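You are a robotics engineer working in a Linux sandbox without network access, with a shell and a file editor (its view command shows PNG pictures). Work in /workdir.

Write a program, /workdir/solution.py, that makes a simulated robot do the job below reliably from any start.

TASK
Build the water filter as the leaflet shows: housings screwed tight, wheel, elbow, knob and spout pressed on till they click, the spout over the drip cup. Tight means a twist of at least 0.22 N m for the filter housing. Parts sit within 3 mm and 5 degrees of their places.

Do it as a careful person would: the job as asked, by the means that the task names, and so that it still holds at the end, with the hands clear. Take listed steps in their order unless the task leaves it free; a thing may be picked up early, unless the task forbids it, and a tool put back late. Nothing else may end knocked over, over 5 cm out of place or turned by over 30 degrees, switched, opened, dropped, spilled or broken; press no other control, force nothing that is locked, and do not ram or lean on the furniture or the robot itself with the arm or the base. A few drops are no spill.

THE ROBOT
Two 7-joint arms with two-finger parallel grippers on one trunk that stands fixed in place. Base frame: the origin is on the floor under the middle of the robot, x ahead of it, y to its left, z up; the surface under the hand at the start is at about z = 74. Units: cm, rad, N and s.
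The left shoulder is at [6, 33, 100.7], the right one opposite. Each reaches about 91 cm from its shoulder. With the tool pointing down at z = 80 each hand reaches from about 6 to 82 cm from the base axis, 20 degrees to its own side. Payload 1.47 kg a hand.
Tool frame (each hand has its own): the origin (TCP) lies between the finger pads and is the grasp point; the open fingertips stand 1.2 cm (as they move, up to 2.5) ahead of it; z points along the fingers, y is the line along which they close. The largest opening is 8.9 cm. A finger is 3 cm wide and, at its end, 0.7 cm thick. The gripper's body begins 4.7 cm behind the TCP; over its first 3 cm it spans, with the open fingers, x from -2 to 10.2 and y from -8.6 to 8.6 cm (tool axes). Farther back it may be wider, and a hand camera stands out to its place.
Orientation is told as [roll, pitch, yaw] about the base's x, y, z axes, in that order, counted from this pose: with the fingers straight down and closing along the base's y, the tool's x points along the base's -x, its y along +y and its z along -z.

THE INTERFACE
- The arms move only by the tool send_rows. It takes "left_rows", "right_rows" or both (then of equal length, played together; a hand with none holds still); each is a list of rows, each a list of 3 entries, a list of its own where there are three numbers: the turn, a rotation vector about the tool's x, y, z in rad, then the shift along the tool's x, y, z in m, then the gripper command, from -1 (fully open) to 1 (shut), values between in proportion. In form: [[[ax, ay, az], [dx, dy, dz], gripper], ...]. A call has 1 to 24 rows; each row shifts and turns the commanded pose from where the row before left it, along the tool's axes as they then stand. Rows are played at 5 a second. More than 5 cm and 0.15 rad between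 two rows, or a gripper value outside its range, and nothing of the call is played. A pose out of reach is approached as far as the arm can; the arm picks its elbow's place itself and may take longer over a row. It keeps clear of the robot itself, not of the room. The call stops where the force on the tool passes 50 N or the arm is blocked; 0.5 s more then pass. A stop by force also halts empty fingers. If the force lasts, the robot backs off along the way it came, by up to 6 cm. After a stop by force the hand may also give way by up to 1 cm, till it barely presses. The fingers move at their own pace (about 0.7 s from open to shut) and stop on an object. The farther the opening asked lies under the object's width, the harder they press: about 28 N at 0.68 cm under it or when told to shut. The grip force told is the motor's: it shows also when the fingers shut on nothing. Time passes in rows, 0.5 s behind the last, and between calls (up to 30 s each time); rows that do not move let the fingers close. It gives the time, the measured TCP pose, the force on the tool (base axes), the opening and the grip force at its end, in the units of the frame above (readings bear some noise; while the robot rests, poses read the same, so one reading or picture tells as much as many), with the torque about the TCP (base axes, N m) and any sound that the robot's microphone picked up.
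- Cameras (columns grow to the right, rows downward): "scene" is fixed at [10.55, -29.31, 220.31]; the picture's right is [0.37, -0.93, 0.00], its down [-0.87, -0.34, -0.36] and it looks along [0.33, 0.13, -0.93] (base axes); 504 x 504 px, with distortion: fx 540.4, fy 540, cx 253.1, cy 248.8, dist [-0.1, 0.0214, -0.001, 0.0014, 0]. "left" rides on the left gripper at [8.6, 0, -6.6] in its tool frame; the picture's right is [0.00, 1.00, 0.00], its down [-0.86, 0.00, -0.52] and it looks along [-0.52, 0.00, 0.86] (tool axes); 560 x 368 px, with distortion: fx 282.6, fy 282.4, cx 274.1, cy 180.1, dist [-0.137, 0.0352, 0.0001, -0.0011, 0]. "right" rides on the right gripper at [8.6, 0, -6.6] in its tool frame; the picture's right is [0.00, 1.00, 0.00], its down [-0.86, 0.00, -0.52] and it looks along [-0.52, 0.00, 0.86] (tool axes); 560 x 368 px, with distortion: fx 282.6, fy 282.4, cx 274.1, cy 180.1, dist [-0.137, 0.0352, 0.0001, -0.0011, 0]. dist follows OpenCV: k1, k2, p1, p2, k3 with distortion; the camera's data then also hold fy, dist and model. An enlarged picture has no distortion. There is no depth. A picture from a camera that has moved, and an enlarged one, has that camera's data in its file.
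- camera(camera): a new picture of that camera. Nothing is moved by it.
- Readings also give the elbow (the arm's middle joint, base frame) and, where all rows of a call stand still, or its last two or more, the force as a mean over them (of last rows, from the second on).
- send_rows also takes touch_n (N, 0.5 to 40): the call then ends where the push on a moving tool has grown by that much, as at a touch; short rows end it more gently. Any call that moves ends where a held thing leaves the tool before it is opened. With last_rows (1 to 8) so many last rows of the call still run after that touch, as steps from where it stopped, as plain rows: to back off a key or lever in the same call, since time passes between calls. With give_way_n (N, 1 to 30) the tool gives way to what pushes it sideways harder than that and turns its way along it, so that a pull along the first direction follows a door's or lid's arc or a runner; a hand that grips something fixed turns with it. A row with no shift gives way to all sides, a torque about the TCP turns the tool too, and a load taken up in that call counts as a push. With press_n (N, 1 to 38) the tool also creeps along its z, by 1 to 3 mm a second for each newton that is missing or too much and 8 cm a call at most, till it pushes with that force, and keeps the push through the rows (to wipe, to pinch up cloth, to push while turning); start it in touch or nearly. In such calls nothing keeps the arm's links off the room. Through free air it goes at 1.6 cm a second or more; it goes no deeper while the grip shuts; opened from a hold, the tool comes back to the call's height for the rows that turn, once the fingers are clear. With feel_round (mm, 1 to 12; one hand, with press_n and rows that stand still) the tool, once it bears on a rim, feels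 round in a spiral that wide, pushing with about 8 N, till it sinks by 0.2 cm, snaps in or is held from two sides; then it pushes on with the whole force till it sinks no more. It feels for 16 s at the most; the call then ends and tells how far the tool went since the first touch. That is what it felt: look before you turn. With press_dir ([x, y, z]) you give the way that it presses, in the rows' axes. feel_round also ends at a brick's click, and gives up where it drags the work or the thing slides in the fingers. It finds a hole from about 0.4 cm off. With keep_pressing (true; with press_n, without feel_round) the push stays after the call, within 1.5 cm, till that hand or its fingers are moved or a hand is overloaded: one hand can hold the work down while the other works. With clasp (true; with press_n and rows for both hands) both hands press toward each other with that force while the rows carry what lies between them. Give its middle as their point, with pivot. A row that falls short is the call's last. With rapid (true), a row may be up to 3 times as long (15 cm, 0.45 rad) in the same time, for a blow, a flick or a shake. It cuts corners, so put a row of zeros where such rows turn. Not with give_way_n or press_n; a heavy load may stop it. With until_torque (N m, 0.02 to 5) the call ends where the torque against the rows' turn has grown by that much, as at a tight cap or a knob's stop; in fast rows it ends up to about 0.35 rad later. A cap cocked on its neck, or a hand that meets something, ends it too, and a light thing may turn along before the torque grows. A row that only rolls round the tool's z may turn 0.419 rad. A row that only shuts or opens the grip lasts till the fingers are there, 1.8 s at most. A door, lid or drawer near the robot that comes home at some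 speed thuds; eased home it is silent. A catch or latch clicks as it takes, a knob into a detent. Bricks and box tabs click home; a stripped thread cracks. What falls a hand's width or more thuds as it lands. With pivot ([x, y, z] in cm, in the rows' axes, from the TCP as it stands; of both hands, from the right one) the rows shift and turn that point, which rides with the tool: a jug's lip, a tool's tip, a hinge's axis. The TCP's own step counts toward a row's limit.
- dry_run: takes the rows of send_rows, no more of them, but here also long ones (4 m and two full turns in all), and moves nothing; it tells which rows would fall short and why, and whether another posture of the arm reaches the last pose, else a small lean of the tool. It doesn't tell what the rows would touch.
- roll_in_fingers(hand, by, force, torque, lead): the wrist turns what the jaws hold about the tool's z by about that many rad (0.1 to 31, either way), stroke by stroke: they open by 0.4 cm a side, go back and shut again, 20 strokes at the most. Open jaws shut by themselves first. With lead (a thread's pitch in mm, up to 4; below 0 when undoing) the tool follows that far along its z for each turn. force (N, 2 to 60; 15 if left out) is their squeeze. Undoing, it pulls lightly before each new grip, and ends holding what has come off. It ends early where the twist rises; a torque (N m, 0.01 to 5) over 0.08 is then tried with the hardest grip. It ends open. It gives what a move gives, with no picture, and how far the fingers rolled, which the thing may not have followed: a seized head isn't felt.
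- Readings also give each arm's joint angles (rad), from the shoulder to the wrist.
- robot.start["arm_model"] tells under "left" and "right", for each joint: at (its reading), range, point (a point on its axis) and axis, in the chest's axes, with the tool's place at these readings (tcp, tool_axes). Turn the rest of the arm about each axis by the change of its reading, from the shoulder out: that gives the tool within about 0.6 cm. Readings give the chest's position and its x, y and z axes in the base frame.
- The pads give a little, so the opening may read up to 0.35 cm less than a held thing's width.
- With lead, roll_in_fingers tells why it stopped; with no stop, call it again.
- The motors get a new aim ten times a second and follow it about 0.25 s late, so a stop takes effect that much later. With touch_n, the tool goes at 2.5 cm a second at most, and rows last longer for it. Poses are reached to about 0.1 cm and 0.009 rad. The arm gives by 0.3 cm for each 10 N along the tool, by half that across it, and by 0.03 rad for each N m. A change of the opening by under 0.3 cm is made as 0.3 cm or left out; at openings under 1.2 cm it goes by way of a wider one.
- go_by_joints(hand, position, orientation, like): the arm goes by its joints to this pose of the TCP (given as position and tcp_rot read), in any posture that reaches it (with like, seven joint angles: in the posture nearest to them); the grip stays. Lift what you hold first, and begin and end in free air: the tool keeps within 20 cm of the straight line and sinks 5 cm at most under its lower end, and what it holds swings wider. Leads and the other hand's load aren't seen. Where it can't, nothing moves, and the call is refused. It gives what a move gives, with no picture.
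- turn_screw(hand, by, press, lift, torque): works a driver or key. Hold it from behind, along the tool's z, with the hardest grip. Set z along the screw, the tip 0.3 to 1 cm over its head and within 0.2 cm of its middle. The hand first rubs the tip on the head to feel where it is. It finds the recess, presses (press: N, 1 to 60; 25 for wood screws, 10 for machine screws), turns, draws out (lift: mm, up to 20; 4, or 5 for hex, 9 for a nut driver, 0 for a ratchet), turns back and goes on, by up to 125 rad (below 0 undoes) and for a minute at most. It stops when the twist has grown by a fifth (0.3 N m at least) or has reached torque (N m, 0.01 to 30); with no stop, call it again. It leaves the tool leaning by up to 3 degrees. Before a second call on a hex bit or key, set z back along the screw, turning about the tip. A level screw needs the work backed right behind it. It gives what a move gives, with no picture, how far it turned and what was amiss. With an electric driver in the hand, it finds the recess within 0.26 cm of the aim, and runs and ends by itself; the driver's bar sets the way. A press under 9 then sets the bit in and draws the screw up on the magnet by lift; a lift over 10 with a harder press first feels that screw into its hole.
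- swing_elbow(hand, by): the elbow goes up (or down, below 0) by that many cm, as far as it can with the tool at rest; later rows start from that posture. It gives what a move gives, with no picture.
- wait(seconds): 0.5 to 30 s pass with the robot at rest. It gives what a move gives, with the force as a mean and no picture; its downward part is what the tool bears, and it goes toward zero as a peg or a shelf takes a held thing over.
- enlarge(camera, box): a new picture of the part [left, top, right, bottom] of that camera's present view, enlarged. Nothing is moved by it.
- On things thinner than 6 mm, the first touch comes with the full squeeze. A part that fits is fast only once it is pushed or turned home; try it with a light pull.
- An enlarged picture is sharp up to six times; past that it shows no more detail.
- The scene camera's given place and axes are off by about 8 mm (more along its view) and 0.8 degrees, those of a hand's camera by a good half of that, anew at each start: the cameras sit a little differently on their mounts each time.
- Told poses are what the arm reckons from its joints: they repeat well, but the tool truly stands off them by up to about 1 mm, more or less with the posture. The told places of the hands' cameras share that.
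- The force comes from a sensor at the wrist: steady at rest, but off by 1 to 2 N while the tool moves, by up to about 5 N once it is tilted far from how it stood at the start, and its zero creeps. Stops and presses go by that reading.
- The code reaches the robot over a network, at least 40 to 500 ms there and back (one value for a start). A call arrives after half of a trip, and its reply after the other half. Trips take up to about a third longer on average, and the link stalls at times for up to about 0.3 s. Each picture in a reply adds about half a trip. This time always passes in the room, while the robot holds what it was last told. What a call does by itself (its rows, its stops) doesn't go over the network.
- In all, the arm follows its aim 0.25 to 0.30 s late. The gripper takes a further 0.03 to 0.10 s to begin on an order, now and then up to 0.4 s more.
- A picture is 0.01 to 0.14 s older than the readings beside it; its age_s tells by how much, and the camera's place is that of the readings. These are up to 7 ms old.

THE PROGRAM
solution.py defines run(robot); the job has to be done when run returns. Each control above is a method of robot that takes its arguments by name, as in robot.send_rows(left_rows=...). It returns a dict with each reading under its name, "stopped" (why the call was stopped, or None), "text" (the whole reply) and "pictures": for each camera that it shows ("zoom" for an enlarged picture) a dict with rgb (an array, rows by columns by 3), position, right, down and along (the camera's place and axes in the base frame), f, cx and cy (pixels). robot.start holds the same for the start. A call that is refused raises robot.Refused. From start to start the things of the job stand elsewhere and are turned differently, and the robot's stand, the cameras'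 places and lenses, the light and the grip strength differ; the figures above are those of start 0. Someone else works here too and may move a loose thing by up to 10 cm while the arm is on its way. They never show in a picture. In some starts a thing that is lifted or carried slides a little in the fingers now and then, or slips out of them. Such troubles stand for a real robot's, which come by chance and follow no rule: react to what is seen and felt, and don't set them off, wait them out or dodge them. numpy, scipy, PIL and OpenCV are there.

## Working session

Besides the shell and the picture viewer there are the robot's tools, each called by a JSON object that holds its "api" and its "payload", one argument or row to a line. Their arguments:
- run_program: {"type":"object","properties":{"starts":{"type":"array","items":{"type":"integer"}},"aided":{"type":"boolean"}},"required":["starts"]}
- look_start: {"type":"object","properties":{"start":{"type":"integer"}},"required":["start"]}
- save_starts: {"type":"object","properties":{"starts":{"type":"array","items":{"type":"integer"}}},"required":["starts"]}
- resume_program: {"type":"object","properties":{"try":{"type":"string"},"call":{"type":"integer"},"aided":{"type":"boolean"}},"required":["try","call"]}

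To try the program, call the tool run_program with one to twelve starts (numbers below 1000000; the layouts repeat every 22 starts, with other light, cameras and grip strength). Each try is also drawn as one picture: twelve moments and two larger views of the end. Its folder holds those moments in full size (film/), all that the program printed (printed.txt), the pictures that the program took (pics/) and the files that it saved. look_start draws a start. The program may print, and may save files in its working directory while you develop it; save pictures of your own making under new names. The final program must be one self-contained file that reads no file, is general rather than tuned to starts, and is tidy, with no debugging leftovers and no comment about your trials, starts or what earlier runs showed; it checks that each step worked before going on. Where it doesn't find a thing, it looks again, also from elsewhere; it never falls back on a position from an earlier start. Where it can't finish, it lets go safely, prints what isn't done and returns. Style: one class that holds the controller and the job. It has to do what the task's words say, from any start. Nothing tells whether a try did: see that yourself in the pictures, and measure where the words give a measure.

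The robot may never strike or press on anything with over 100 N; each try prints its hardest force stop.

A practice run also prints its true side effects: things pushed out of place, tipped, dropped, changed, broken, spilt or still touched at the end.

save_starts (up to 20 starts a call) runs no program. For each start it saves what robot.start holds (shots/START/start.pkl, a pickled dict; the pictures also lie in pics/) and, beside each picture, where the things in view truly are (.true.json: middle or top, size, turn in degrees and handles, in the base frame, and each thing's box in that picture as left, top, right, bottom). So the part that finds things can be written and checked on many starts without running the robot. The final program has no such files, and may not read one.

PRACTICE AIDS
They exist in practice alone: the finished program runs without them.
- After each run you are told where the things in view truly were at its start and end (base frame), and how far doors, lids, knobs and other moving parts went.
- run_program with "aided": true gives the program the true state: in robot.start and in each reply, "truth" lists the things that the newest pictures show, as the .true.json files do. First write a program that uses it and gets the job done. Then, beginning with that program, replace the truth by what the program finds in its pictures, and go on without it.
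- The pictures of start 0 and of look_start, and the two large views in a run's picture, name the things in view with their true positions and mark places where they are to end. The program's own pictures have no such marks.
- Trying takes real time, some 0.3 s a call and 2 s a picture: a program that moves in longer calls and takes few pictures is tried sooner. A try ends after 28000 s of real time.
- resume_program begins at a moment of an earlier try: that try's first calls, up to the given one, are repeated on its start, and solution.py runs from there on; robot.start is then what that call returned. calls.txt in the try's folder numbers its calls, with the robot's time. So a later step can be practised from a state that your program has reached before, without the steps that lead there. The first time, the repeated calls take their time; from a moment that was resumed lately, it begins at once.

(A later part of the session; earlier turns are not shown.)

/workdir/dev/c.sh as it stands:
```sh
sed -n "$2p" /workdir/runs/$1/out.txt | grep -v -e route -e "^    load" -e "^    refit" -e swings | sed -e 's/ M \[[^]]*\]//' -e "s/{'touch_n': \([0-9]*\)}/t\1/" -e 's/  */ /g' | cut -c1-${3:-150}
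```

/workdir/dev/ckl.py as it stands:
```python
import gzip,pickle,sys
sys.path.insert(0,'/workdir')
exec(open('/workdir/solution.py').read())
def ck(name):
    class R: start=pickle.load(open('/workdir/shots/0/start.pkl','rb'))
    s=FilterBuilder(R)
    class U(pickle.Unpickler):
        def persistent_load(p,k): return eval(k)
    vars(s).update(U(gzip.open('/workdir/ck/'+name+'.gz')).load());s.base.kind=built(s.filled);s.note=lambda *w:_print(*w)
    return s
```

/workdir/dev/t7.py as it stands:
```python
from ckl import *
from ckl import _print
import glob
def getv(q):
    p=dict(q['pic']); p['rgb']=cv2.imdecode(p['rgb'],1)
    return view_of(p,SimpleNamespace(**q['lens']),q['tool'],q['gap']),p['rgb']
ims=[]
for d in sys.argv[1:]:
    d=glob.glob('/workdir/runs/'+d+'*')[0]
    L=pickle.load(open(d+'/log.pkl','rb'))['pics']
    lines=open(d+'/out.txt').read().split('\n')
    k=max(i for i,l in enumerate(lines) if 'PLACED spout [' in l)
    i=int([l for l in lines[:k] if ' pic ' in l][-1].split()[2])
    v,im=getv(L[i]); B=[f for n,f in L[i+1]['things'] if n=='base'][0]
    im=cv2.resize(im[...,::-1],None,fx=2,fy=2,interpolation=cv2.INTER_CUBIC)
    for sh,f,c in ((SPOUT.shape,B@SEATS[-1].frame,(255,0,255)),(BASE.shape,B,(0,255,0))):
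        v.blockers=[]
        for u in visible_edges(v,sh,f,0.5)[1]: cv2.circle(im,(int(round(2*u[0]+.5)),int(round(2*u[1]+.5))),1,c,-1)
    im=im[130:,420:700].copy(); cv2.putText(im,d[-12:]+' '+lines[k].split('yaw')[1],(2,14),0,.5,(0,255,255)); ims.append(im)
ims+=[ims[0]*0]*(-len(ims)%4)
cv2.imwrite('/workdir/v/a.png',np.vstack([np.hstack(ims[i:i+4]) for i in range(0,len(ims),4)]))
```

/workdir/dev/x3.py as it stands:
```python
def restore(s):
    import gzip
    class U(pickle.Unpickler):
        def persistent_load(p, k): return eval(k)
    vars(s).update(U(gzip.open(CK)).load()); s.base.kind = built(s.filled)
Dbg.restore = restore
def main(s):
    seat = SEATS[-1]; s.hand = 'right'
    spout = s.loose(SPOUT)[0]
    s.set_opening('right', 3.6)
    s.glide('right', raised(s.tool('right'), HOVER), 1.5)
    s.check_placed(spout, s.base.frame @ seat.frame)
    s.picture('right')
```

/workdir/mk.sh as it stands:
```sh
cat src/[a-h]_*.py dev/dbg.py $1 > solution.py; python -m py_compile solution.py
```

```bash
cd /workdir; cat runs/056*/out.txt | cut -c1-200;  sh mk.sh dev/x3.py; echo "CK='$(grep "CHECKPOINT drip grid" runs/046_start103/out.txt | awk '{print $NF}')'" >> solution.py; sh dev/c.sh 046_start103 1072,1150 | grep -v "^ off"
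```

```text
507 send r  p [36.78 -4.17 87.68] F [ 0.3  0.4 -0.6] M [-0.09  0.06 -0.01] g 3.57 0.2 
508 send r  p [36.79 -4.1  94.73] F [ 0.2  0.5 -0.5] M [-0.09  0.05 -0.02] g 3.57 0.0 
509 pic 0 right
    refit base [0.16 0.1  0.  ] 0.77
    swings [0.73 0.55 0.54 0.53 0.52] [ -0.53  -7.07   7.1  -18.49  18.11]
    refit spout [-0.03  0.06  0.4 ] 0.73
    PLACED spout [13.61  1.93  3.3 ] tilt 0.4 yaw -0.5 0.73
510 pic 1 right
    real 5 s, cpu 4 s, sim 1139 s
 SEATED drip grid
546 send r p [ 56.86 -17.13 86.33] F [-0.8 -0.8 0.3] g 7.57 0.0 
 CHECKPOINT drip grid call 546 t 1187.6 /workdir/ck/31_35_102_57_-17_86_1188.gz
 PARK 1.4 10
 TAKE spout right cost 2.4 lean 15 w 1.2 [ 71.38 -42.41 74.6 ]
547 send r p [ 56.86 -17.13 86.33] F [-0.8 -0.9 0.3] g 3.57 0.1 
548 go_b r p [ 71.59 -35.44 95.96] F [-1.1 -0.5 0.6] g 3.57 0.1 
549 pic 119 right
550 send r t12 p [ 71.49 -35.34 92.41] F [-0.9 -0.5 0.4] g 3.57 0.0 
551 send r t6 p [ 71.44 -35.31 88.87] F [-0.7 -0.4 0.5] g 3.57 0.0 
552 send r p [ 71.44 -35.31 88.88] F [-0.8 -0.3 0.5] g 1.16 27.5 
553 send r t12 p [ 64.88 -39.71 88.91] F [-1.2 -0.7 0.7] g 1.16 28.4 
554 send r p [ 64.89 -39.7 88.9 ] F [-0.9 -0.5 0.6] g 3.65 0.1 
555 send r t6 p [ 64.88 -39.76 95.94] F [-0.8 -0.4 0.4] g 3.65 0.2 
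556 pic 120 right
 TAKE spout right cost 2.7 lean 15 w 1.2 [ 71.49 -42.29 74.61]
557 send r p [ 64.87 -39.76 95.93] F [-0.8 -0.5 0.3] g 3.65 0.2 
558 go_b r p [ 60.87 -7.66 125.99] F [-1.1 -0.6 0.5] g 3.65 0.1 
559 go_b r p [ 70.37 -41.85 92.03] F [-1. -0.4 0.5] g 3.65 0.1 
560 pic 121 right
561 send r t12 p [ 70.19 -41.9 88.3 ] F [-0.9 -0.5 0.1] g 3.65 0.1 
562 send r t6 p [ 70.3 -41.94 84.97] F [-0.8 -0.4 0.6] g 3.65 0.1 
563 send r p [ 70.29 -41.96 84.98] F [-1.1 -0.9 0.8] g 1.19 28.0 
564 send r t15 p [ 70.4 -41.94 91.96] F [-1. -0.4 0. ] g 1.19 27.3 
565 go_b r p [ 65.88 -17.14 91.92] F [-0.8 -1.1 0. ] g 1.19 27.9 
566 pic 122 right
567 send r t8 p [ 65.65 -17.05 89.56] F [-0.7 -0.6 0. ] g 1.19 27.8 
568 pic 123 right
569 send r t8 p [ 65.56 -17.1 89.55] F [-0.8 -0.5 0. ] g 1.19 28.1 
570 send r t5 p [ 65.51 -17.09 88.82] F [-1.4 -0.5 -0.1] g 1.19 28.2 stopped in row 6 (right hand): TOUCH
 height [-0.14 0.02 1.57]
571 send r {'press_n': 8, 'feel_round': 3} p [ 65.82 -16.97 87.39] F [-3.8 -4.4 9.6] g 1.19 28.0 the right tool went since the first touch: [0.17, 0.1
572 pic 124 right
 height 0.0809495171769754
573 send r {'press_n': 16} p [ 65.99 -16.94 87.34] F [-4.1 -4.6 14.7] g 1.19 27.7 
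574 send r {'press_n': 22} p [ 65.93 -17.15 87.17] F [-11.9 -8.9 21.3] g 1.19 27.9 heard: snap heard: snap
575 send r p [ 65.93 -17.16 87.17] F [-1. -0.2 0.5] g 3.57 0.0 
576 send r t6 p [ 65.78 -16.65 92.75] F [-1. -0.4 0.6] g 3.6 0.0 
577 pic 125 right
 PLACED spout [13.66 1.86 2.47] tilt 0.6 yaw 4.9 0.7
 SEATED spout
578 send r p [ 65.77 -16.66 92.69] F [-1.1 -0.4 0.6] g 3.6 0.1 
 CHECKPOINT spout call 578 t 1260.5 /workdir/ck/31_35_102_66_-17_93_1260.gz
579 go_b r p [ 65.45 -17.09 111.4 ] F [-1.1 -0.7 0.7] g 3.57 0.1 
580 go_b r p [ 59.29 -6.93 104.29] F [-1.1 -0.5 0.6] g 3.6 0.1 
581 pic 126 right
582 go_b r p [ 58.89 -15.61 101.03] F [-1. -0.5 0.5] g 3.6 0.1 
583 pic 127 right
584 go_b r p [ 50.74 -7.35 101.01] F [-1. -0.7 0.4] g 3.6 0.1 
585 pic 128 right
```

{"api": "resume_program", "payload": {
  "try": "runs/046_start103",
  "call": 571,
  "aided": true
}}

```text
start 103: the program ran to its end; ended at 1240 s after 4 calls; force stops 0; side effects: none; picture: runs/057_start103/film.png
truly, at the start (base frame, cm): water filter base middle [61.4, -3.5, 76.4], turned -90.0 degrees; sealing ring middle [54.3, 38.8, 75.4], turned 102.0 degrees; sediment cartridge middle [44.2, 5.2, 77.5], turned 49.0 degrees; cartridge cap middle [38.1, -19.2, 75.1], turned -24.0 degrees; sealing ring middle [55.9, 31.5, 75.4], turned 102.0 degrees; carbon cartridge middle [86.7, 23.0, 77.5], turned -82.0 degrees; cartridge cap middle [45.6, -18.4, 75.1], turned -93.0 degrees; sealing ring middle [57.5, 24.1, 75.4], turned 102.0 degrees; mineral cartridge middle [64.7, 22.1, 77.5], turned -31.0 degrees; cartridge cap middle [52.1, -39.8, 75.1], turned -124.0 degrees; top bar middle [74.0, -12.4, 75.4], turned -82.0 degrees; spout collar middle [84.1, -36.5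, 75.0], turned 162.0 degrees; drip cup middle [39.4, -39.0, 75.1], turned -46.0 degrees; drip grid middle [63.5, -33.9, 75.3], turned 125.0 degrees; filter housing middle [73.9, 14.8, 76.7], turned -84.0 degrees; filter housing middle [86.8, 33.4, 76.7], turned 32.0 degrees
truly, at the end (base frame, cm): water filter base middle [61.3, -3.5, 76.4], turned -90.0 degrees; sealing ring middle [65.4, -9.3, 77.0], turned 90.0 degrees; sediment cartridge middle [65.5, 7.3, 80.3], turned -41.0 degrees; cartridge cap middle [65.5, -9.3, 84.1], turned 34.0 degrees; sealing ring middle [65.4, 7.3, 77.0], turned -61.0 degrees; carbon cartridge middle [65.4, -1.0, 80.3], turned -142.0 degrees; cartridge cap middle [65.5, 7.4, 84.1], turned 177.0 degrees; sealing ring middle [65.4, -1.1, 77.0], turned -20.0 degrees; mineral cartridge middle [65.5, -9.3, 80.3], turned 30.0 degrees; cartridge cap middle [65.5, -1.0, 84.1], turned 101.0 degrees; top bar middle [65.5, -0.9, 88.1], turned -90.0 degrees; spout collar middle [66.9, -17.1, 77.8], turned -138.0 degrees; drip cup middle [56.5, -17.0, 75.9], turned -1.0 degrees; drip grid middle [56.5, -17.0, 76.5], turned 81.0 degrees; filter housing middle [65.5, 7.3, 82.7], turned 75.0 degrees; filter housing middle [65.5, -1.0, 82.7], turned -144.0 degrees
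```

```bash
cd /workdir; cat runs/057*/out.txt | cut -c1-200; cd dev; python t7.py 056_start98 050_start98 057_start103 046_start103
```

```text
547 send r  p [ 65.72 -17.05  87.42] F [-0.9 -0.7  0.7] M [ 0.11 -0.1   0.04] g 3.57 0.0 
548 send r  p [ 65.72 -17.03  94.35] F [-1.1 -0.4  0.3] M [ 0.05 -0.13  0.04] g 3.57 0.0 
549 pic 0 right
    refit base [-0.33  0.09  0.  ] 0.76
    swings [0.73 0.49 0.54 0.51 0.48] [  0.94  -8.27   7.78 -18.37  17.65]
    refit spout [-0.2  -0.1  -0.45] 0.73
    PLACED spout [13.69  1.8   2.45] tilt 1.0 yaw 0.9 0.73
550 pic 1 right
    real 8 s, cpu 4 s, sim 1238 s
```

View /workdir/v/a.png

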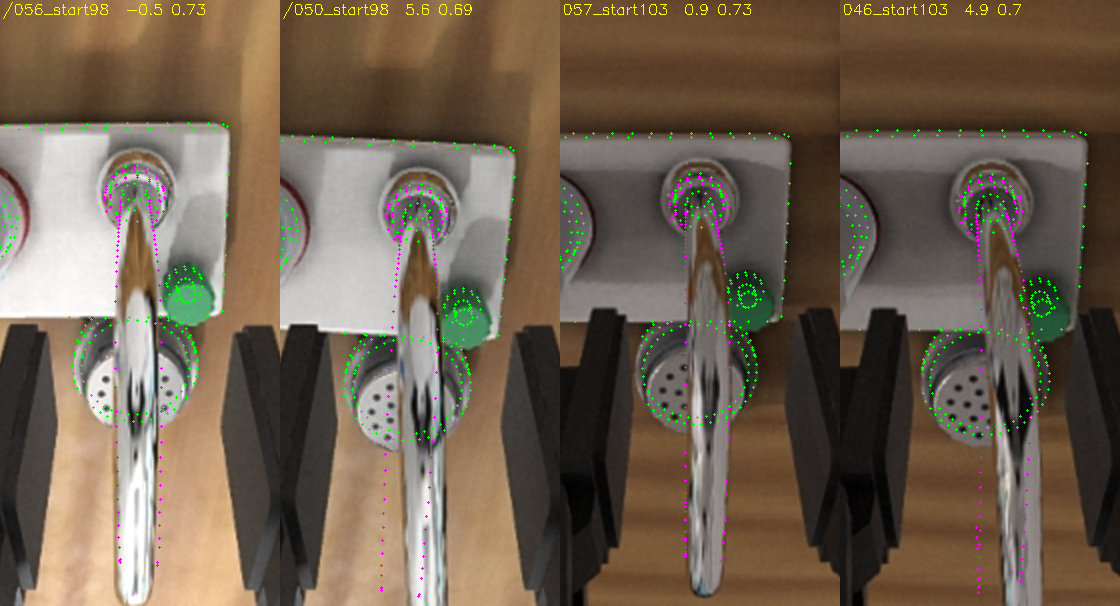

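```bash
cd /workdir; ls; wc -l src/*.py; cat mk.sh; cat src/h_job.py
```

```text
__pycache__
ck
dev
lst.py
mk.sh
mk0.sh
pics
runs
shots
solution.py
src
src_old
start0
v
w
   244 src/a_geometry.py
   214 src/b_parts.py
   587 src/c_vision.py
   334 src/d_planning.py
   164 src/e_robot.py
   272 src/f_finding.py
   206 src/g_handling.py
   301 src/h_job.py
  2322 total
cat src/[a-h]_*.py dev/dbg.py $1 > solution.py; python -m py_compile solution.py

    # ------------------------------------------------------------ the job

    def move_to_seat(self, thing, seat, relief):
        """The best move of a thing to its seat, or else to its perch; or None.

        A thing that has a perch goes straight to its seat only if it stands and can be held firmly.
        """
        perches = [perch for perch in self.perches if perch.kind is thing.kind]
        ways = [(perch, None) for perch in perches]
        if thing.frame[2, 2] > 0.9 or not perches:
            ways.insert(0, (seat, [grasp for grasp in thing.kind.grasps if grasp.is_firm]))
        for place, choice in ways:
            goals = shifted(goals_at(self.base, place), 0.25 * Z)
            move = best_move(self.arms, thing, relief, goals, relief, place.depth + 2.5, choice)
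            if move:
                return SimpleNamespace(**{**vars(move), "cost": move.cost + 6 * (place is not seat)}, seat=place)
        return None

    def add_perch(self, perch, leeway):
        """Finds the turns in which a part can stand loosely in a socket, to be gripped anew from above."""
        home = last_seat(perch.kind)
        relief, frames, skin_of = self.relief_before(home, []), perch.frame @ turns_of(24), perch.kind.shape.skin
        moves = [self.move_to_seat(thing_at(perch.kind, self.base.frame @ frame), home, relief) for frame in frames]
        costs = np.array([move.cost if move else BLOCKED for move in moves])
        costs += crowding(relief, spread(self.base.frame @ frames, skin_of[skin_of[:, 2] > 2.5]), (0, 0, BLOCKED, 0))
        perch.frames = frames[costs < costs.min() + leeway]
        self.perches.append(perch)

    def relief_before(self, seat, things):
        """The relief with these things, and the filter as it will stand when the seat's turn comes."""
        before = SEATS[:[other is seat for other in SEATS].index(True)]
        return relief_of(self.ground, [thing_at(built(before), self.base.frame), *things])

    def shift_aside(self, thing, seat):
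        """Moves a thing to a free spot, best one from where a hand can take it to its seat. Tells if it could."""
        relief, later = self.relief(thing), self.relief_before(seat, self.others(thing, self.base))
        if best_move(self.arms, thing, relief) is None:
            return False
        options = []
        for rest in thing.kind.rests + thing.kind.tumbles:
            for rank, goals in enumerate(free_places(later, thing.kind, rest, 6)):
                if options and min(cost for cost, _, _ in options) < 4 + 0.5 * rank:
                    break
                for some in [goals] if is_round(thing.kind, rest) else [goals[first::6] for first in range(min(len(goals), 6))]:
                    move = best_move(self.arms, thing, relief, shifted(some, 0.25 * Z), relief, 3)
                    if move:
                        onward = self.move_to_seat(thing_at(thing.kind, shifted(move.goal, -0.25 * Z)), seat, later)
                        options.append((move.cost + 0.5 * rank + (onward.cost if onward else 40 - 8 * rest[2, 2]), move, some))
        if not options:
            return False
        cost, move, goals = min(options, key=lambda option: option[0])
        self.note("STAGE", thing.kind.name, round(cost, 1), move.goal[:3, 3])
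        self.take(move)
        self.lift(HOVER)
        self.set_down(goals if is_round(thing.kind, move.goal) else shifted(move.goal[None], -0.25 * Z))
        return True

    def swing_spout(self, spout, cost_of):
        """Turns the standing spout about its stem toward where it costs least; None there means no use. Tells if it could."""
        relief, options = self.relief(spout), []
        upright = [grasp for grasp in SPOUT.grasps if grasp.tool[2, 2] < -0.6 and abs(grasp.tool[0, 1]) > 0.9]
        moves = list(filter(None, (best_move(self.arms, spout, relief, choice=[grasp]) for grasp in upright)))
        for way in (1, -1):
            sweep = spout.frame @ turns_of(48)[way * np.arange(25)]
            reaches = [(move, reach_along(self.arms[move.hand], relief, move.joints, sweep @ move.grasp.tool, 2.4)) for move in moves]
            for steps in range(2, 25):
                if crowding(relief, spread(sweep[:steps + 1], NECK), (1, 1, 0, 0)).any():
                    break
                cost = cost_of(thing_at(SPOUT, sweep[steps]))
                options += [(cost - 0.3 * min(steps, 9) + move.cost + (reach <= steps) * (10 + steps - reach),
                             move, sweep[:min(reach, steps + 1)]) for move, reach in reaches if reach > 2 and cost is not None]
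        if options:
            cost, move, sweep = min(options, key=lambda option: option[0])
            self.note("PARK", round(cost, 1), len(sweep))
            self.turn_in_place(move, inverse(sweep[0]) @ sweep)
        return bool(options)

    def swing_spout_clear(self, spout, blocked, choice):
        """Turns the spout so that the blocked thing can be reached. Tells if it could."""
        home = last_seat(SPOUT)
        later = self.relief_before(home, self.others(self.base, *self.loose()))

        def cost_of(turned):
            pick = best_move(self.arms, blocked, relief_of(self.ground, [*self.others(spout, blocked), turned]), choice=choice)
            if pick is None:
                return None
            onward = self.move_to_seat(turned, home, later)
            to_base = distance_to(BASE.shape, carry(inverse(self.base.frame) @ turned.frame, NECK) * (1, 1, 0)).min()
            return pick.cost + (onward.cost if onward else 30) + 0.5 * max(8 - to_base, 0)

        return self.swing_spout(spout, cost_of)

    def swing_spout_to_hand(self, spout, seat):
        """Turns the spout so that a hand can take it straight to its seat, best with its foot in sight. Tells if it did."""
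        relief, goals = self.relief(spout), shifted(goals_at(self.base, seat), 0.25 * Z)
        firm = [grasp for grasp in SPOUT.grasps if grasp.is_firm]
        aims = [([grasp for grasp in firm if grasp.tool[1, 0] > 0.2], 7), (firm, BLOCKED)]

        def cost_of(turned, choice, limit):
            onward = best_move(self.arms, turned, relief, goals, relief, seat.depth + 2.5, choice)
            return onward.cost if onward and onward.cost < limit else None

        for choice, limit in aims[self.spout_swings >= 2:]:
            if spout.frame[2, 2] < 0.99 or cost_of(spout, choice, limit + 4) is not None:
                break
            if self.swing_spout(spout, partial(cost_of, choice=choice, limit=limit)):
                self.spout_swings += 1
                return True
        return False

    def clear_way_to(self, blocked, choice=None):
        """Moves away a part that keeps the hands from the blocked one; the spout is turned in its stand. Tells if it could."""
        def distance(other):
            return distance_to(other.kind.shape, carry(inverse(other.frame), [middle_of(blocked)]))[0]

        near = sorted((other for other in self.loose() if other is not blocked and distance(other) < 30), key=distance)
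        if best_move(self.arms, blocked, self.relief(blocked), choice=choice):
            return False
        for count, other in enumerate(near):
            if best_move(self.arms, blocked, self.relief(blocked, *near[:count + 1]), choice=choice):
                if other.kind is SPOUT and other.frame[2, 2] > 0.9:
                    return self.swing_spout_clear(other, blocked, choice)
                return self.shift_aside(other, last_seat(other.kind)) or self.clear_way_to(other)
        return False

    def pluck_out(self, thing):
        """Takes a thing out of a tight spot by whatever grip there is room for. Tells if it could."""
        relief, choice = self.relief(thing), rough_grasps(thing)
        rest = pose(-Z * (thing.kind.shape.skin @ thing.frame[2, :3]).min(), thing.frame[:3, :3])
        goals = np.vstack(free_places(relief, thing.kind, rest, 3))
        move = best_move(self.arms, thing, relief, shifted(goals, 0.25 * Z), relief, 3, choice)
        if move is None:
            return self.clear_way_to(thing, choice)
        self.note("PLUCK", thing.kind.name, round(move.cost, 1))
        self.take(move)
        self.lift(HOVER)
        self.set_down(goals)
        self.examine_anew(thing)
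        return True

    def bring_in_reach(self, thing, seat):
        """Makes a thing easier to take; before it comes to a rough grip, the thing is looked at closely."""
        if self.clear_way_to(thing) or self.shift_aside(thing, seat):
            return
        if not thing.is_examined:
            self.examine_anew(thing)
        elif not self.pluck_out(thing):
            raise Failure(f"no hand can get at the {thing.kind.name}", thing)

    def fetch_early(self):
        """Moves the parts out that the growing filter would shut in."""
        for thing in self.loose():
            seat = last_seat(thing.kind)
            fixed = self.others(self.base, *self.loose())
            now = best_move(self.arms, thing, relief_of(self.ground, [self.base, *fixed]))
            later = best_move(self.arms, thing, self.relief_before(seat, fixed))
            if now and (later is None or later.cost > now.cost + 4):
                self.bring_in_reach(thing, seat)
                return False
        return True

    def misfit(self, thing, seat):
        """How far a part shows from its seat, in units of what a picture can tell; a click counts for more than that."""
        local, middle = inverse(self.base.frame @ seat.frame) @ thing.frame, thing.kind.middle
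        shift, symmetry = np.linalg.norm(carry(local, middle) - middle), thing.kind.symmetry
        if thing.kind is RING:
            return shift / 0.42
        yaw = np.abs(np.angle(np.exp(1j * heading(local[:, 0]) * symmetry))) / symmetry
        leeway = 2.5 if self.has_clicked(seat) else 1
        return max(max(shift / 0.55, angle_between(local[:3, 2], Z) / 0.14) / leeway, yaw / 0.1 * (symmetry <= 2))

    def put_in(self, move):
        thing, seat = move.thing, move.seat
        self.take(move)
        if self.has_clicked(seat):
            self.glide(self.hand, shifted(self.tool(self.hand), 1.5 * Z), 0.3, touch_n=35)
        self.fast = [other for other in self.fast if other is not seat]
        self.lift(HOVER)
        goal = self.insert(seat)
        if seat.clicks:
            self.press_home(seat)
        elif thing.kind is RING:
            self.centre_load(goal)
        self.let_go()
        self.check_placed(thing, goal if thing.kind is HOUSING else shifted(goal, -Z * seat.drop))

    def fetch(self, candidates, seat):
        """Puts one of the candidates into the seat, or else makes that easier."""
        if seat.kind is SPOUT and not self.has_clicked(seat) and self.swing_spout_to_hand(candidates[0], seat):
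            return
        move = cheapest(self.move_to_seat(thing, seat, self.relief(thing)) for thing in candidates)
        if move:
            self.put_in(move)
        elif not self.clear_way_to(thing_at(seat.kind, shifted(goals_at(self.base, seat)[0], 0.25 * Z))):
            pick = cheapest(best_move(self.arms, thing, self.relief(thing)) for thing in candidates)
            self.bring_in_reach(pick.thing if pick else candidates[0], seat)

    def advance(self):
        """Takes one step toward filling the first open seat; tells if it is filled."""
        seat = self.open_seats()[0]
        if not self.loose(seat.kind):
            raise Failure(f"no {seat.kind.name} is to be seen")
        thing = min(self.loose(seat.kind), key=lambda thing: self.misfit(thing, seat))
        misfit = self.misfit(thing, seat)
        if misfit < 1 and (among(seat, self.fast) or not seat.clicks and seat.kind is not HOUSING):
            self.things = self.others(thing)
            self.set_filled([*self.filled, seat])
            self.note("SEATED", seat.kind.name)
            return True
        offset = np.linalg.norm((middle_of(thing) - carry(self.base.frame, seat.frame[:3, 3]))[:2])
        hangs = seat.kind is RING and offset < 2 and 0.7 < abs(thing.frame[2, 2]) < 0.999
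        if misfit < 2 and seat.kind is HOUSING:
            self.screw_tight(thing, seat)
        elif not (hangs and self.press_ring_down(thing, seat)):
            self.fetch([thing] if misfit < 6 else self.loose(seat.kind), seat)
        return False

    def put_away(self):
        """Puts the load down on a free spot, or else where it came from, or else where it is."""
        load, hand = self.load, self.hand
        self.glide(hand, shifted(self.tool(hand), Z * 4), 1.5, touch_n=15)
        relief = self.relief()
        places = [goal for rest in load.kind.rests for goals in free_places(relief, load.kind, rest, 4) for goal in goals]
        for goals in filter(None, (places, [load.came_from])):
            with suppress(Failure):
                if self.load is not None and self.holding():
                    self.set_down(np.array(goals))
        if self.load is not None and self.holding():
            self.glide(hand, shifted(self.tool(hand), Z * (TABLE - self.tool(hand)[2, 3])), 0.5, touch_n=5)
            self.let_go()

    def free_hand(self):
        """Puts down what the working hand holds and takes it clear."""
        if self.load is not None and self.holding():
            self.put_away()
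        if self.load is not None:
            self.set_opening(self.hand, max(self.gap(self.hand), self.load.grasp.width) + 0.8)
            self.things, self.load = self.others(self.load), None
        self.glide(self.hand, raised(self.tool(self.hand), HOVER), 1.5, touch_n=15)

    def inspect(self):
        """Looks the filter over from three sides."""
        self.review(self.views_of(carry(self.base.frame, (0, -2, 8)), 32, 3))
        return True

    def persist(self, step):
        """Repeats a step till it tells that it is done, and sets right what went wrong on the way."""
        failure, point = None, None
        for _ in range(12):
            try:
                if point is not None:
                    self.free_hand()
                    self.look_again(point, failure.suspect)
                    point = None
                if step():
                    return
            except Failure as trouble:
                print(f"Trying again: {trouble}.")
                self.note("FAILURE", trouble)
                failure, point = trouble, self.tool(self.hand)[:3, 3]
        raise failure or Failure("a part cannot be brought to its place")

    def build(self):
        self.survey()
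        self.add_perch(seat(ELBOW, STAGES[1], 14.15, 1.27), 2)
        self.add_perch(seat(SPOUT, OUTLET, 3.2, 1.6), 7)
        self.note("SURVEYED")
        self.persist(self.fetch_early)
        self.fill_seats()

    def fill_seats(self):
        for _ in range(2 * len(SEATS)):
            if self.open_seats():
                self.persist(self.advance)
                if not self.open_seats():
                    self.persist(self.inspect)

    def withdraw(self):
        """Lets go of all and folds both arms back, as far as that can be."""
        with suppress(Failure):
            if self.load is not None:
                self.free_hand()
        for hand in sorted(HANDS, key=lambda hand: hand != self.hand):
            with suppress(Failure):
                self.follow(hand, parked(self.joints(hand)), None)

    def work(self):
        try:
            self.build()
        except Failure as failure:
            print(f"Giving up: {failure}.")
        self.withdraw()
        if self.open_seats():
            print("Not in place:", ", ".join(seat.kind.name for seat in self.open_seats()) + ".")
        else:
            print("The water filter is built.")


def run(robot):
    FilterBuilder(robot).work()
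```

```bash
cd /workdir; cat dev/x2.py; cat dev/x0.py; cat dev/dbg.py; cat dev/ed.py; cat dev/sum.sh
```

```text
def main(s):
    seat = SEATS[-1]
    s.set_filled(s.filled[:-1])
    spout = thing_at(SPOUT, s.base.frame @ seat.frame @ yawed((0, 0, 0), 0.095), flat=False); s.things.append(spout)
    upright = [grasp for grasp in SPOUT.grasps if grasp.tool[2, 2] < -0.6 and abs(grasp.tool[0, 1]) > 0.9 and not grasp.is_firm]
    move = best_move(s.arms, spout, s.relief(spout), choice=upright)
    s.take(move)
    for k in range(1, 5):
        s.glide(s.hand, spout.frame @ yawed((0, 0, 0), -0.025 * k) @ inverse(spout.in_hand), touch_n=4)
        s.send(s.hand, [STILL] * 3)
    s.let_go()
    s.check_placed(spout, s.base.frame @ seat.frame)



MAXFAIL = 7
_print = print
def print(*a, **k):
    if 'file' in k or not a[0].startswith('Trying'): _print(*a, **k)
import pickle, time, sys, json, traceback
np.set_printoptions(precision=2, suppress=True, linewidth=200)
class Dbg(FilterBuilder):
    def __init__(s, robot):
        s.out = open('out.txt', 'w', buffering=1); s.pics = []; s.n = 0; s.truth = []; s.t0 = time.time()
        s.resumed = robot.start['t'] > 1
        if s.resumed:
            old = pickle.load(open('/workdir/shots/0/start.pkl', 'rb'))
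            class R:
                start = old
            super().__init__(R); s.robot, s.state = robot, robot.start
        else: super().__init__(robot)
        if s.resumed: s.restore()
        s.keep(robot.start)
    def checkpoint(s, tag):
        import os, copy
        os.makedirs('/workdir/ck', exist_ok=True)
        d = {k: v for k, v in vars(s).items() if k not in ('robot', 'state', 'out', 'pics', 't0', 'resumed', 'fails')}
        class P(pickle.Pickler):
            def persistent_id(p, o):
                for k, v in globals().items():
                    if k.isupper() and v is o and isinstance(o, SimpleNamespace): return k
                if o is s.base.kind: return 'None'
                for i, v in enumerate(SEATS):
                    if v is o: return 'SEATS[%d]' % i
        import gzip
        with gzip.open('/workdir/ck/%s.gz' % s.key(), 'wb', 1) as f: P(f).dump(d)
        s.note('CHECKPOINT', tag, 'call', s.n, 't', s.state['t'], '/workdir/ck/%s.gz' % s.key())
    def key(s): return '_'.join('%.0f' % v for v in (*s.state['left_position'], *s.state['right_position'])) + '_%.0f' % s.state['t']
    def restore(s):
        import gzip, glob
        class U(pickle.Unpickler):
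            def persistent_load(p, k): return eval(k)
        here = np.array(s.key().split('_'), float)
        f = min(glob.glob('/workdir/ck/*.gz'), key=lambda f: np.abs(np.array(f[12:-3].split('_'), float) - here).sum())
        vars(s).update(U(gzip.open(f)).load()); s.base.kind = built(s.filled); s.note('restored', f, s.key())
    def true_local(s, name, near):
        if not s.truth: return
        b = [t for t in s.truth if 'filter base' in t['name']][-1]
        B = yawed((*b['centre'][:2], TABLE), np.radians(b['yaw'])) @ pose((0, 3.55, 0))
        for t in s.last_truth:
            if t['name'].endswith(name) and np.linalg.norm((carry(inverse(B), t['centre']) - near)[:2]) < 6: s.note('TRUE', carry(inverse(B), t['centre']), 'z', np.array(t['foot_top_z']) - 74, 'tilt', t['tilt'], 'yaw', (t['yaw'] - b['yaw']) % 360)
    def keep(s, r):
        if r.get('truth'): s.last_truth = r['truth']
        for t in r.get('truth') or []:
            s.truth = [o for o in s.truth if not (o['name'] == t['name'] and np.linalg.norm(np.subtract(o['centre'], t['centre'])) < 1)] + [t]
    def note(s, *w):
        if w[0] == 'SEATS' and (w[2] is None or w[2] > .4): return
        print('   ', *w, file=s.out)
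        if w[0] == 'FALLEN': s.note('TRUE', *[(t['centre'], t['tilt']) for t in s.truth if w[1] in t['name']][-3:])
        if w[0] == 'PLACED': s.true_local(w[1], w[2])
        if w[0] in ('SEATED', 'SURVEYED'): s.send('right', [STILL]); s.checkpoint(w[-1])
        if w[0] == 'FAILURE':
            s.fails = getattr(s, 'fails', 0) + 1
            if s.fails > MAXFAIL: raise SystemError('enough')
    def call(s, control, **k):
        s.state.pop('truth', None)
        try: super().call(control, **k); r = s.state
        except Refusal as e:
            print('REFUSED', control, e, file=s.out); raise
        s.n += 1; s.keep(r)
        h = k.get('hand') or k.get('camera') or ('left' if 'left_rows' in k else 'right')
        if control in ('camera', 'enlarge'):
            p = r['pictures'][h if control == 'camera' else 'zoom']
            q = dict(p); q['rgb'] = cv2.imencode('.png', p['rgb'])[1]
            s.pics.append(dict(n=s.n, cam=h, pic=q, tool=s.tool(h) if h != 'scene' else None, gap=s.gap(h) if h != 'scene' else None, truth=r.get('truth'),
                               lens=dict(vars(s.lenses[h])) if h != 'scene' else None, things=[(t.kind.name, t.frame.copy()) for t in s.things] + [(q.kind.name, s.base.frame @ q.frame) for q in s.filled]))
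            print(s.n, 'pic', len(s.pics) - 1, h, file=s.out)
        else:
            o = {a: b for a, b in k.items() if not a.endswith('rows') and a not in ('hand', 'position', 'orientation', 'like', 'press_dir')}
            extra = [l for l in r['text'].split('\n') if l and not l.startswith(('t:', 'left_', 'right_', 'chest', 'truth', 'stops so far')) and 'joints allow' not in l]
            print(s.n, control[:4], h[0], o or '', 'p', np.array(r[h + '_position']), 'F', np.array(r[h + '_wrist_force']).round(1), 'M', np.array(r[h + '_moment']), 'g', r[h + '_finger_gap'], r[h + '_grip_force'], ' '.join(extra).replace('the force on the tool changed by as much as was asked','TOUCH').split('; the commanded pose')[0][:500], *[l for l in extra if l.startswith('heard')], file=s.out)
        return r['stopped']
    def build(s):
        if not s.resumed: return super().build()
        if not s.filled: s.persist(s.fetch_early)
        if not s.open_seats(): s.persist(s.inspect)
        s.fill_seats()
    def look_again(s, point, suspect):
        super().look_again(point, suspect)
        for seat in SEATS:
            if s.lacking(seat.kind) and seat is last_seat(seat.kind): s.note('LACKING', seat.kind.name, [(t['centre'], t['tilt']) for t in s.truth if seat.kind.name in t['name']][-2:])
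    def inspect(s):
        r = super().inspect()
        if s.truth and not s.open_seats(): s.true_end()
        return r
    def true_end(s):
        for name, spots in (('filter spout', ((28, -4, 8), (20, -18, 8), (32, -10, 8))), ('inlet elbow', ((-28, 1, 3), (-22, -12, 3)))):
            for at in spots:
                with suppress(Failure): s.look_at(carry(s.base.frame, at), 20)
                T = {t['name']: t for t in s.last_truth}
                if name in T and 'water filter base' in T:
                    b, t = T['water filter base'], T[name]
                    B = yawed((*b['centre'][:2], TABLE), np.radians(b['yaw'])) @ pose((0, 3.55, 0))
                    s.note('END', name, carry(inverse(B), t['centre']), 'z', np.array(t['foot_top_z']) - 74, 'tilt', t['tilt'], 'yaw', (t['yaw'] - b['yaw'] + 180) % 360 - 180)
                    break
    def save(s):
        s.note('real %.0f s, cpu %.0f s, sim %.0f s' % (time.time() - s.t0, time.process_time(), s.state['t']))
        pickle.dump(dict(pics=s.pics, truth=s.truth), open('log.pkl', 'wb'))
def run(robot):
    s = Dbg(robot)
    try: main(s)
    except SystemError: s.note('ENOUGH')
    except Exception: traceback.print_exc(file=s.out); _print(traceback.format_exc()[-300:])
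    finally: s.save()
def main(s): s.work()
import os
os.chdir('/workdir/src')
A,B,C,D,E,F,G,H=sorted(f for f in os.listdir('.') if f.endswith('.py'))
def rep(f,a,b,n=1):
    t=open(f).read();assert t.count(a)==n,(f,a,t.count(a));open(f,'w').write(t.replace(a,b))
def span(f,a,b,new):
    t=open(f).read();assert t.count(a)==1,(f,a,t.count(a));i=t.index(a);j=t.index(b,i) if b else len(t);open(f,'w').write(t[:i]+new+t[j:])
for d in /workdir/runs/$1*; do echo "== ${d##*/} $(grep -c SEATED $d/out.txt) seated; $(tail -1 $d/printed.txt | cut -c1-100) $(grep real $d/out.txt)"; grep -n -e FAILURE -e ENOUGH -e Error -e PLUCK -e PARK -e STAGE -e leant -e "height of" -e END -e "PLACED spout .1" -e "PLACED elbow .-1[56]" $d/out.txt | cut -c1-140; done
```

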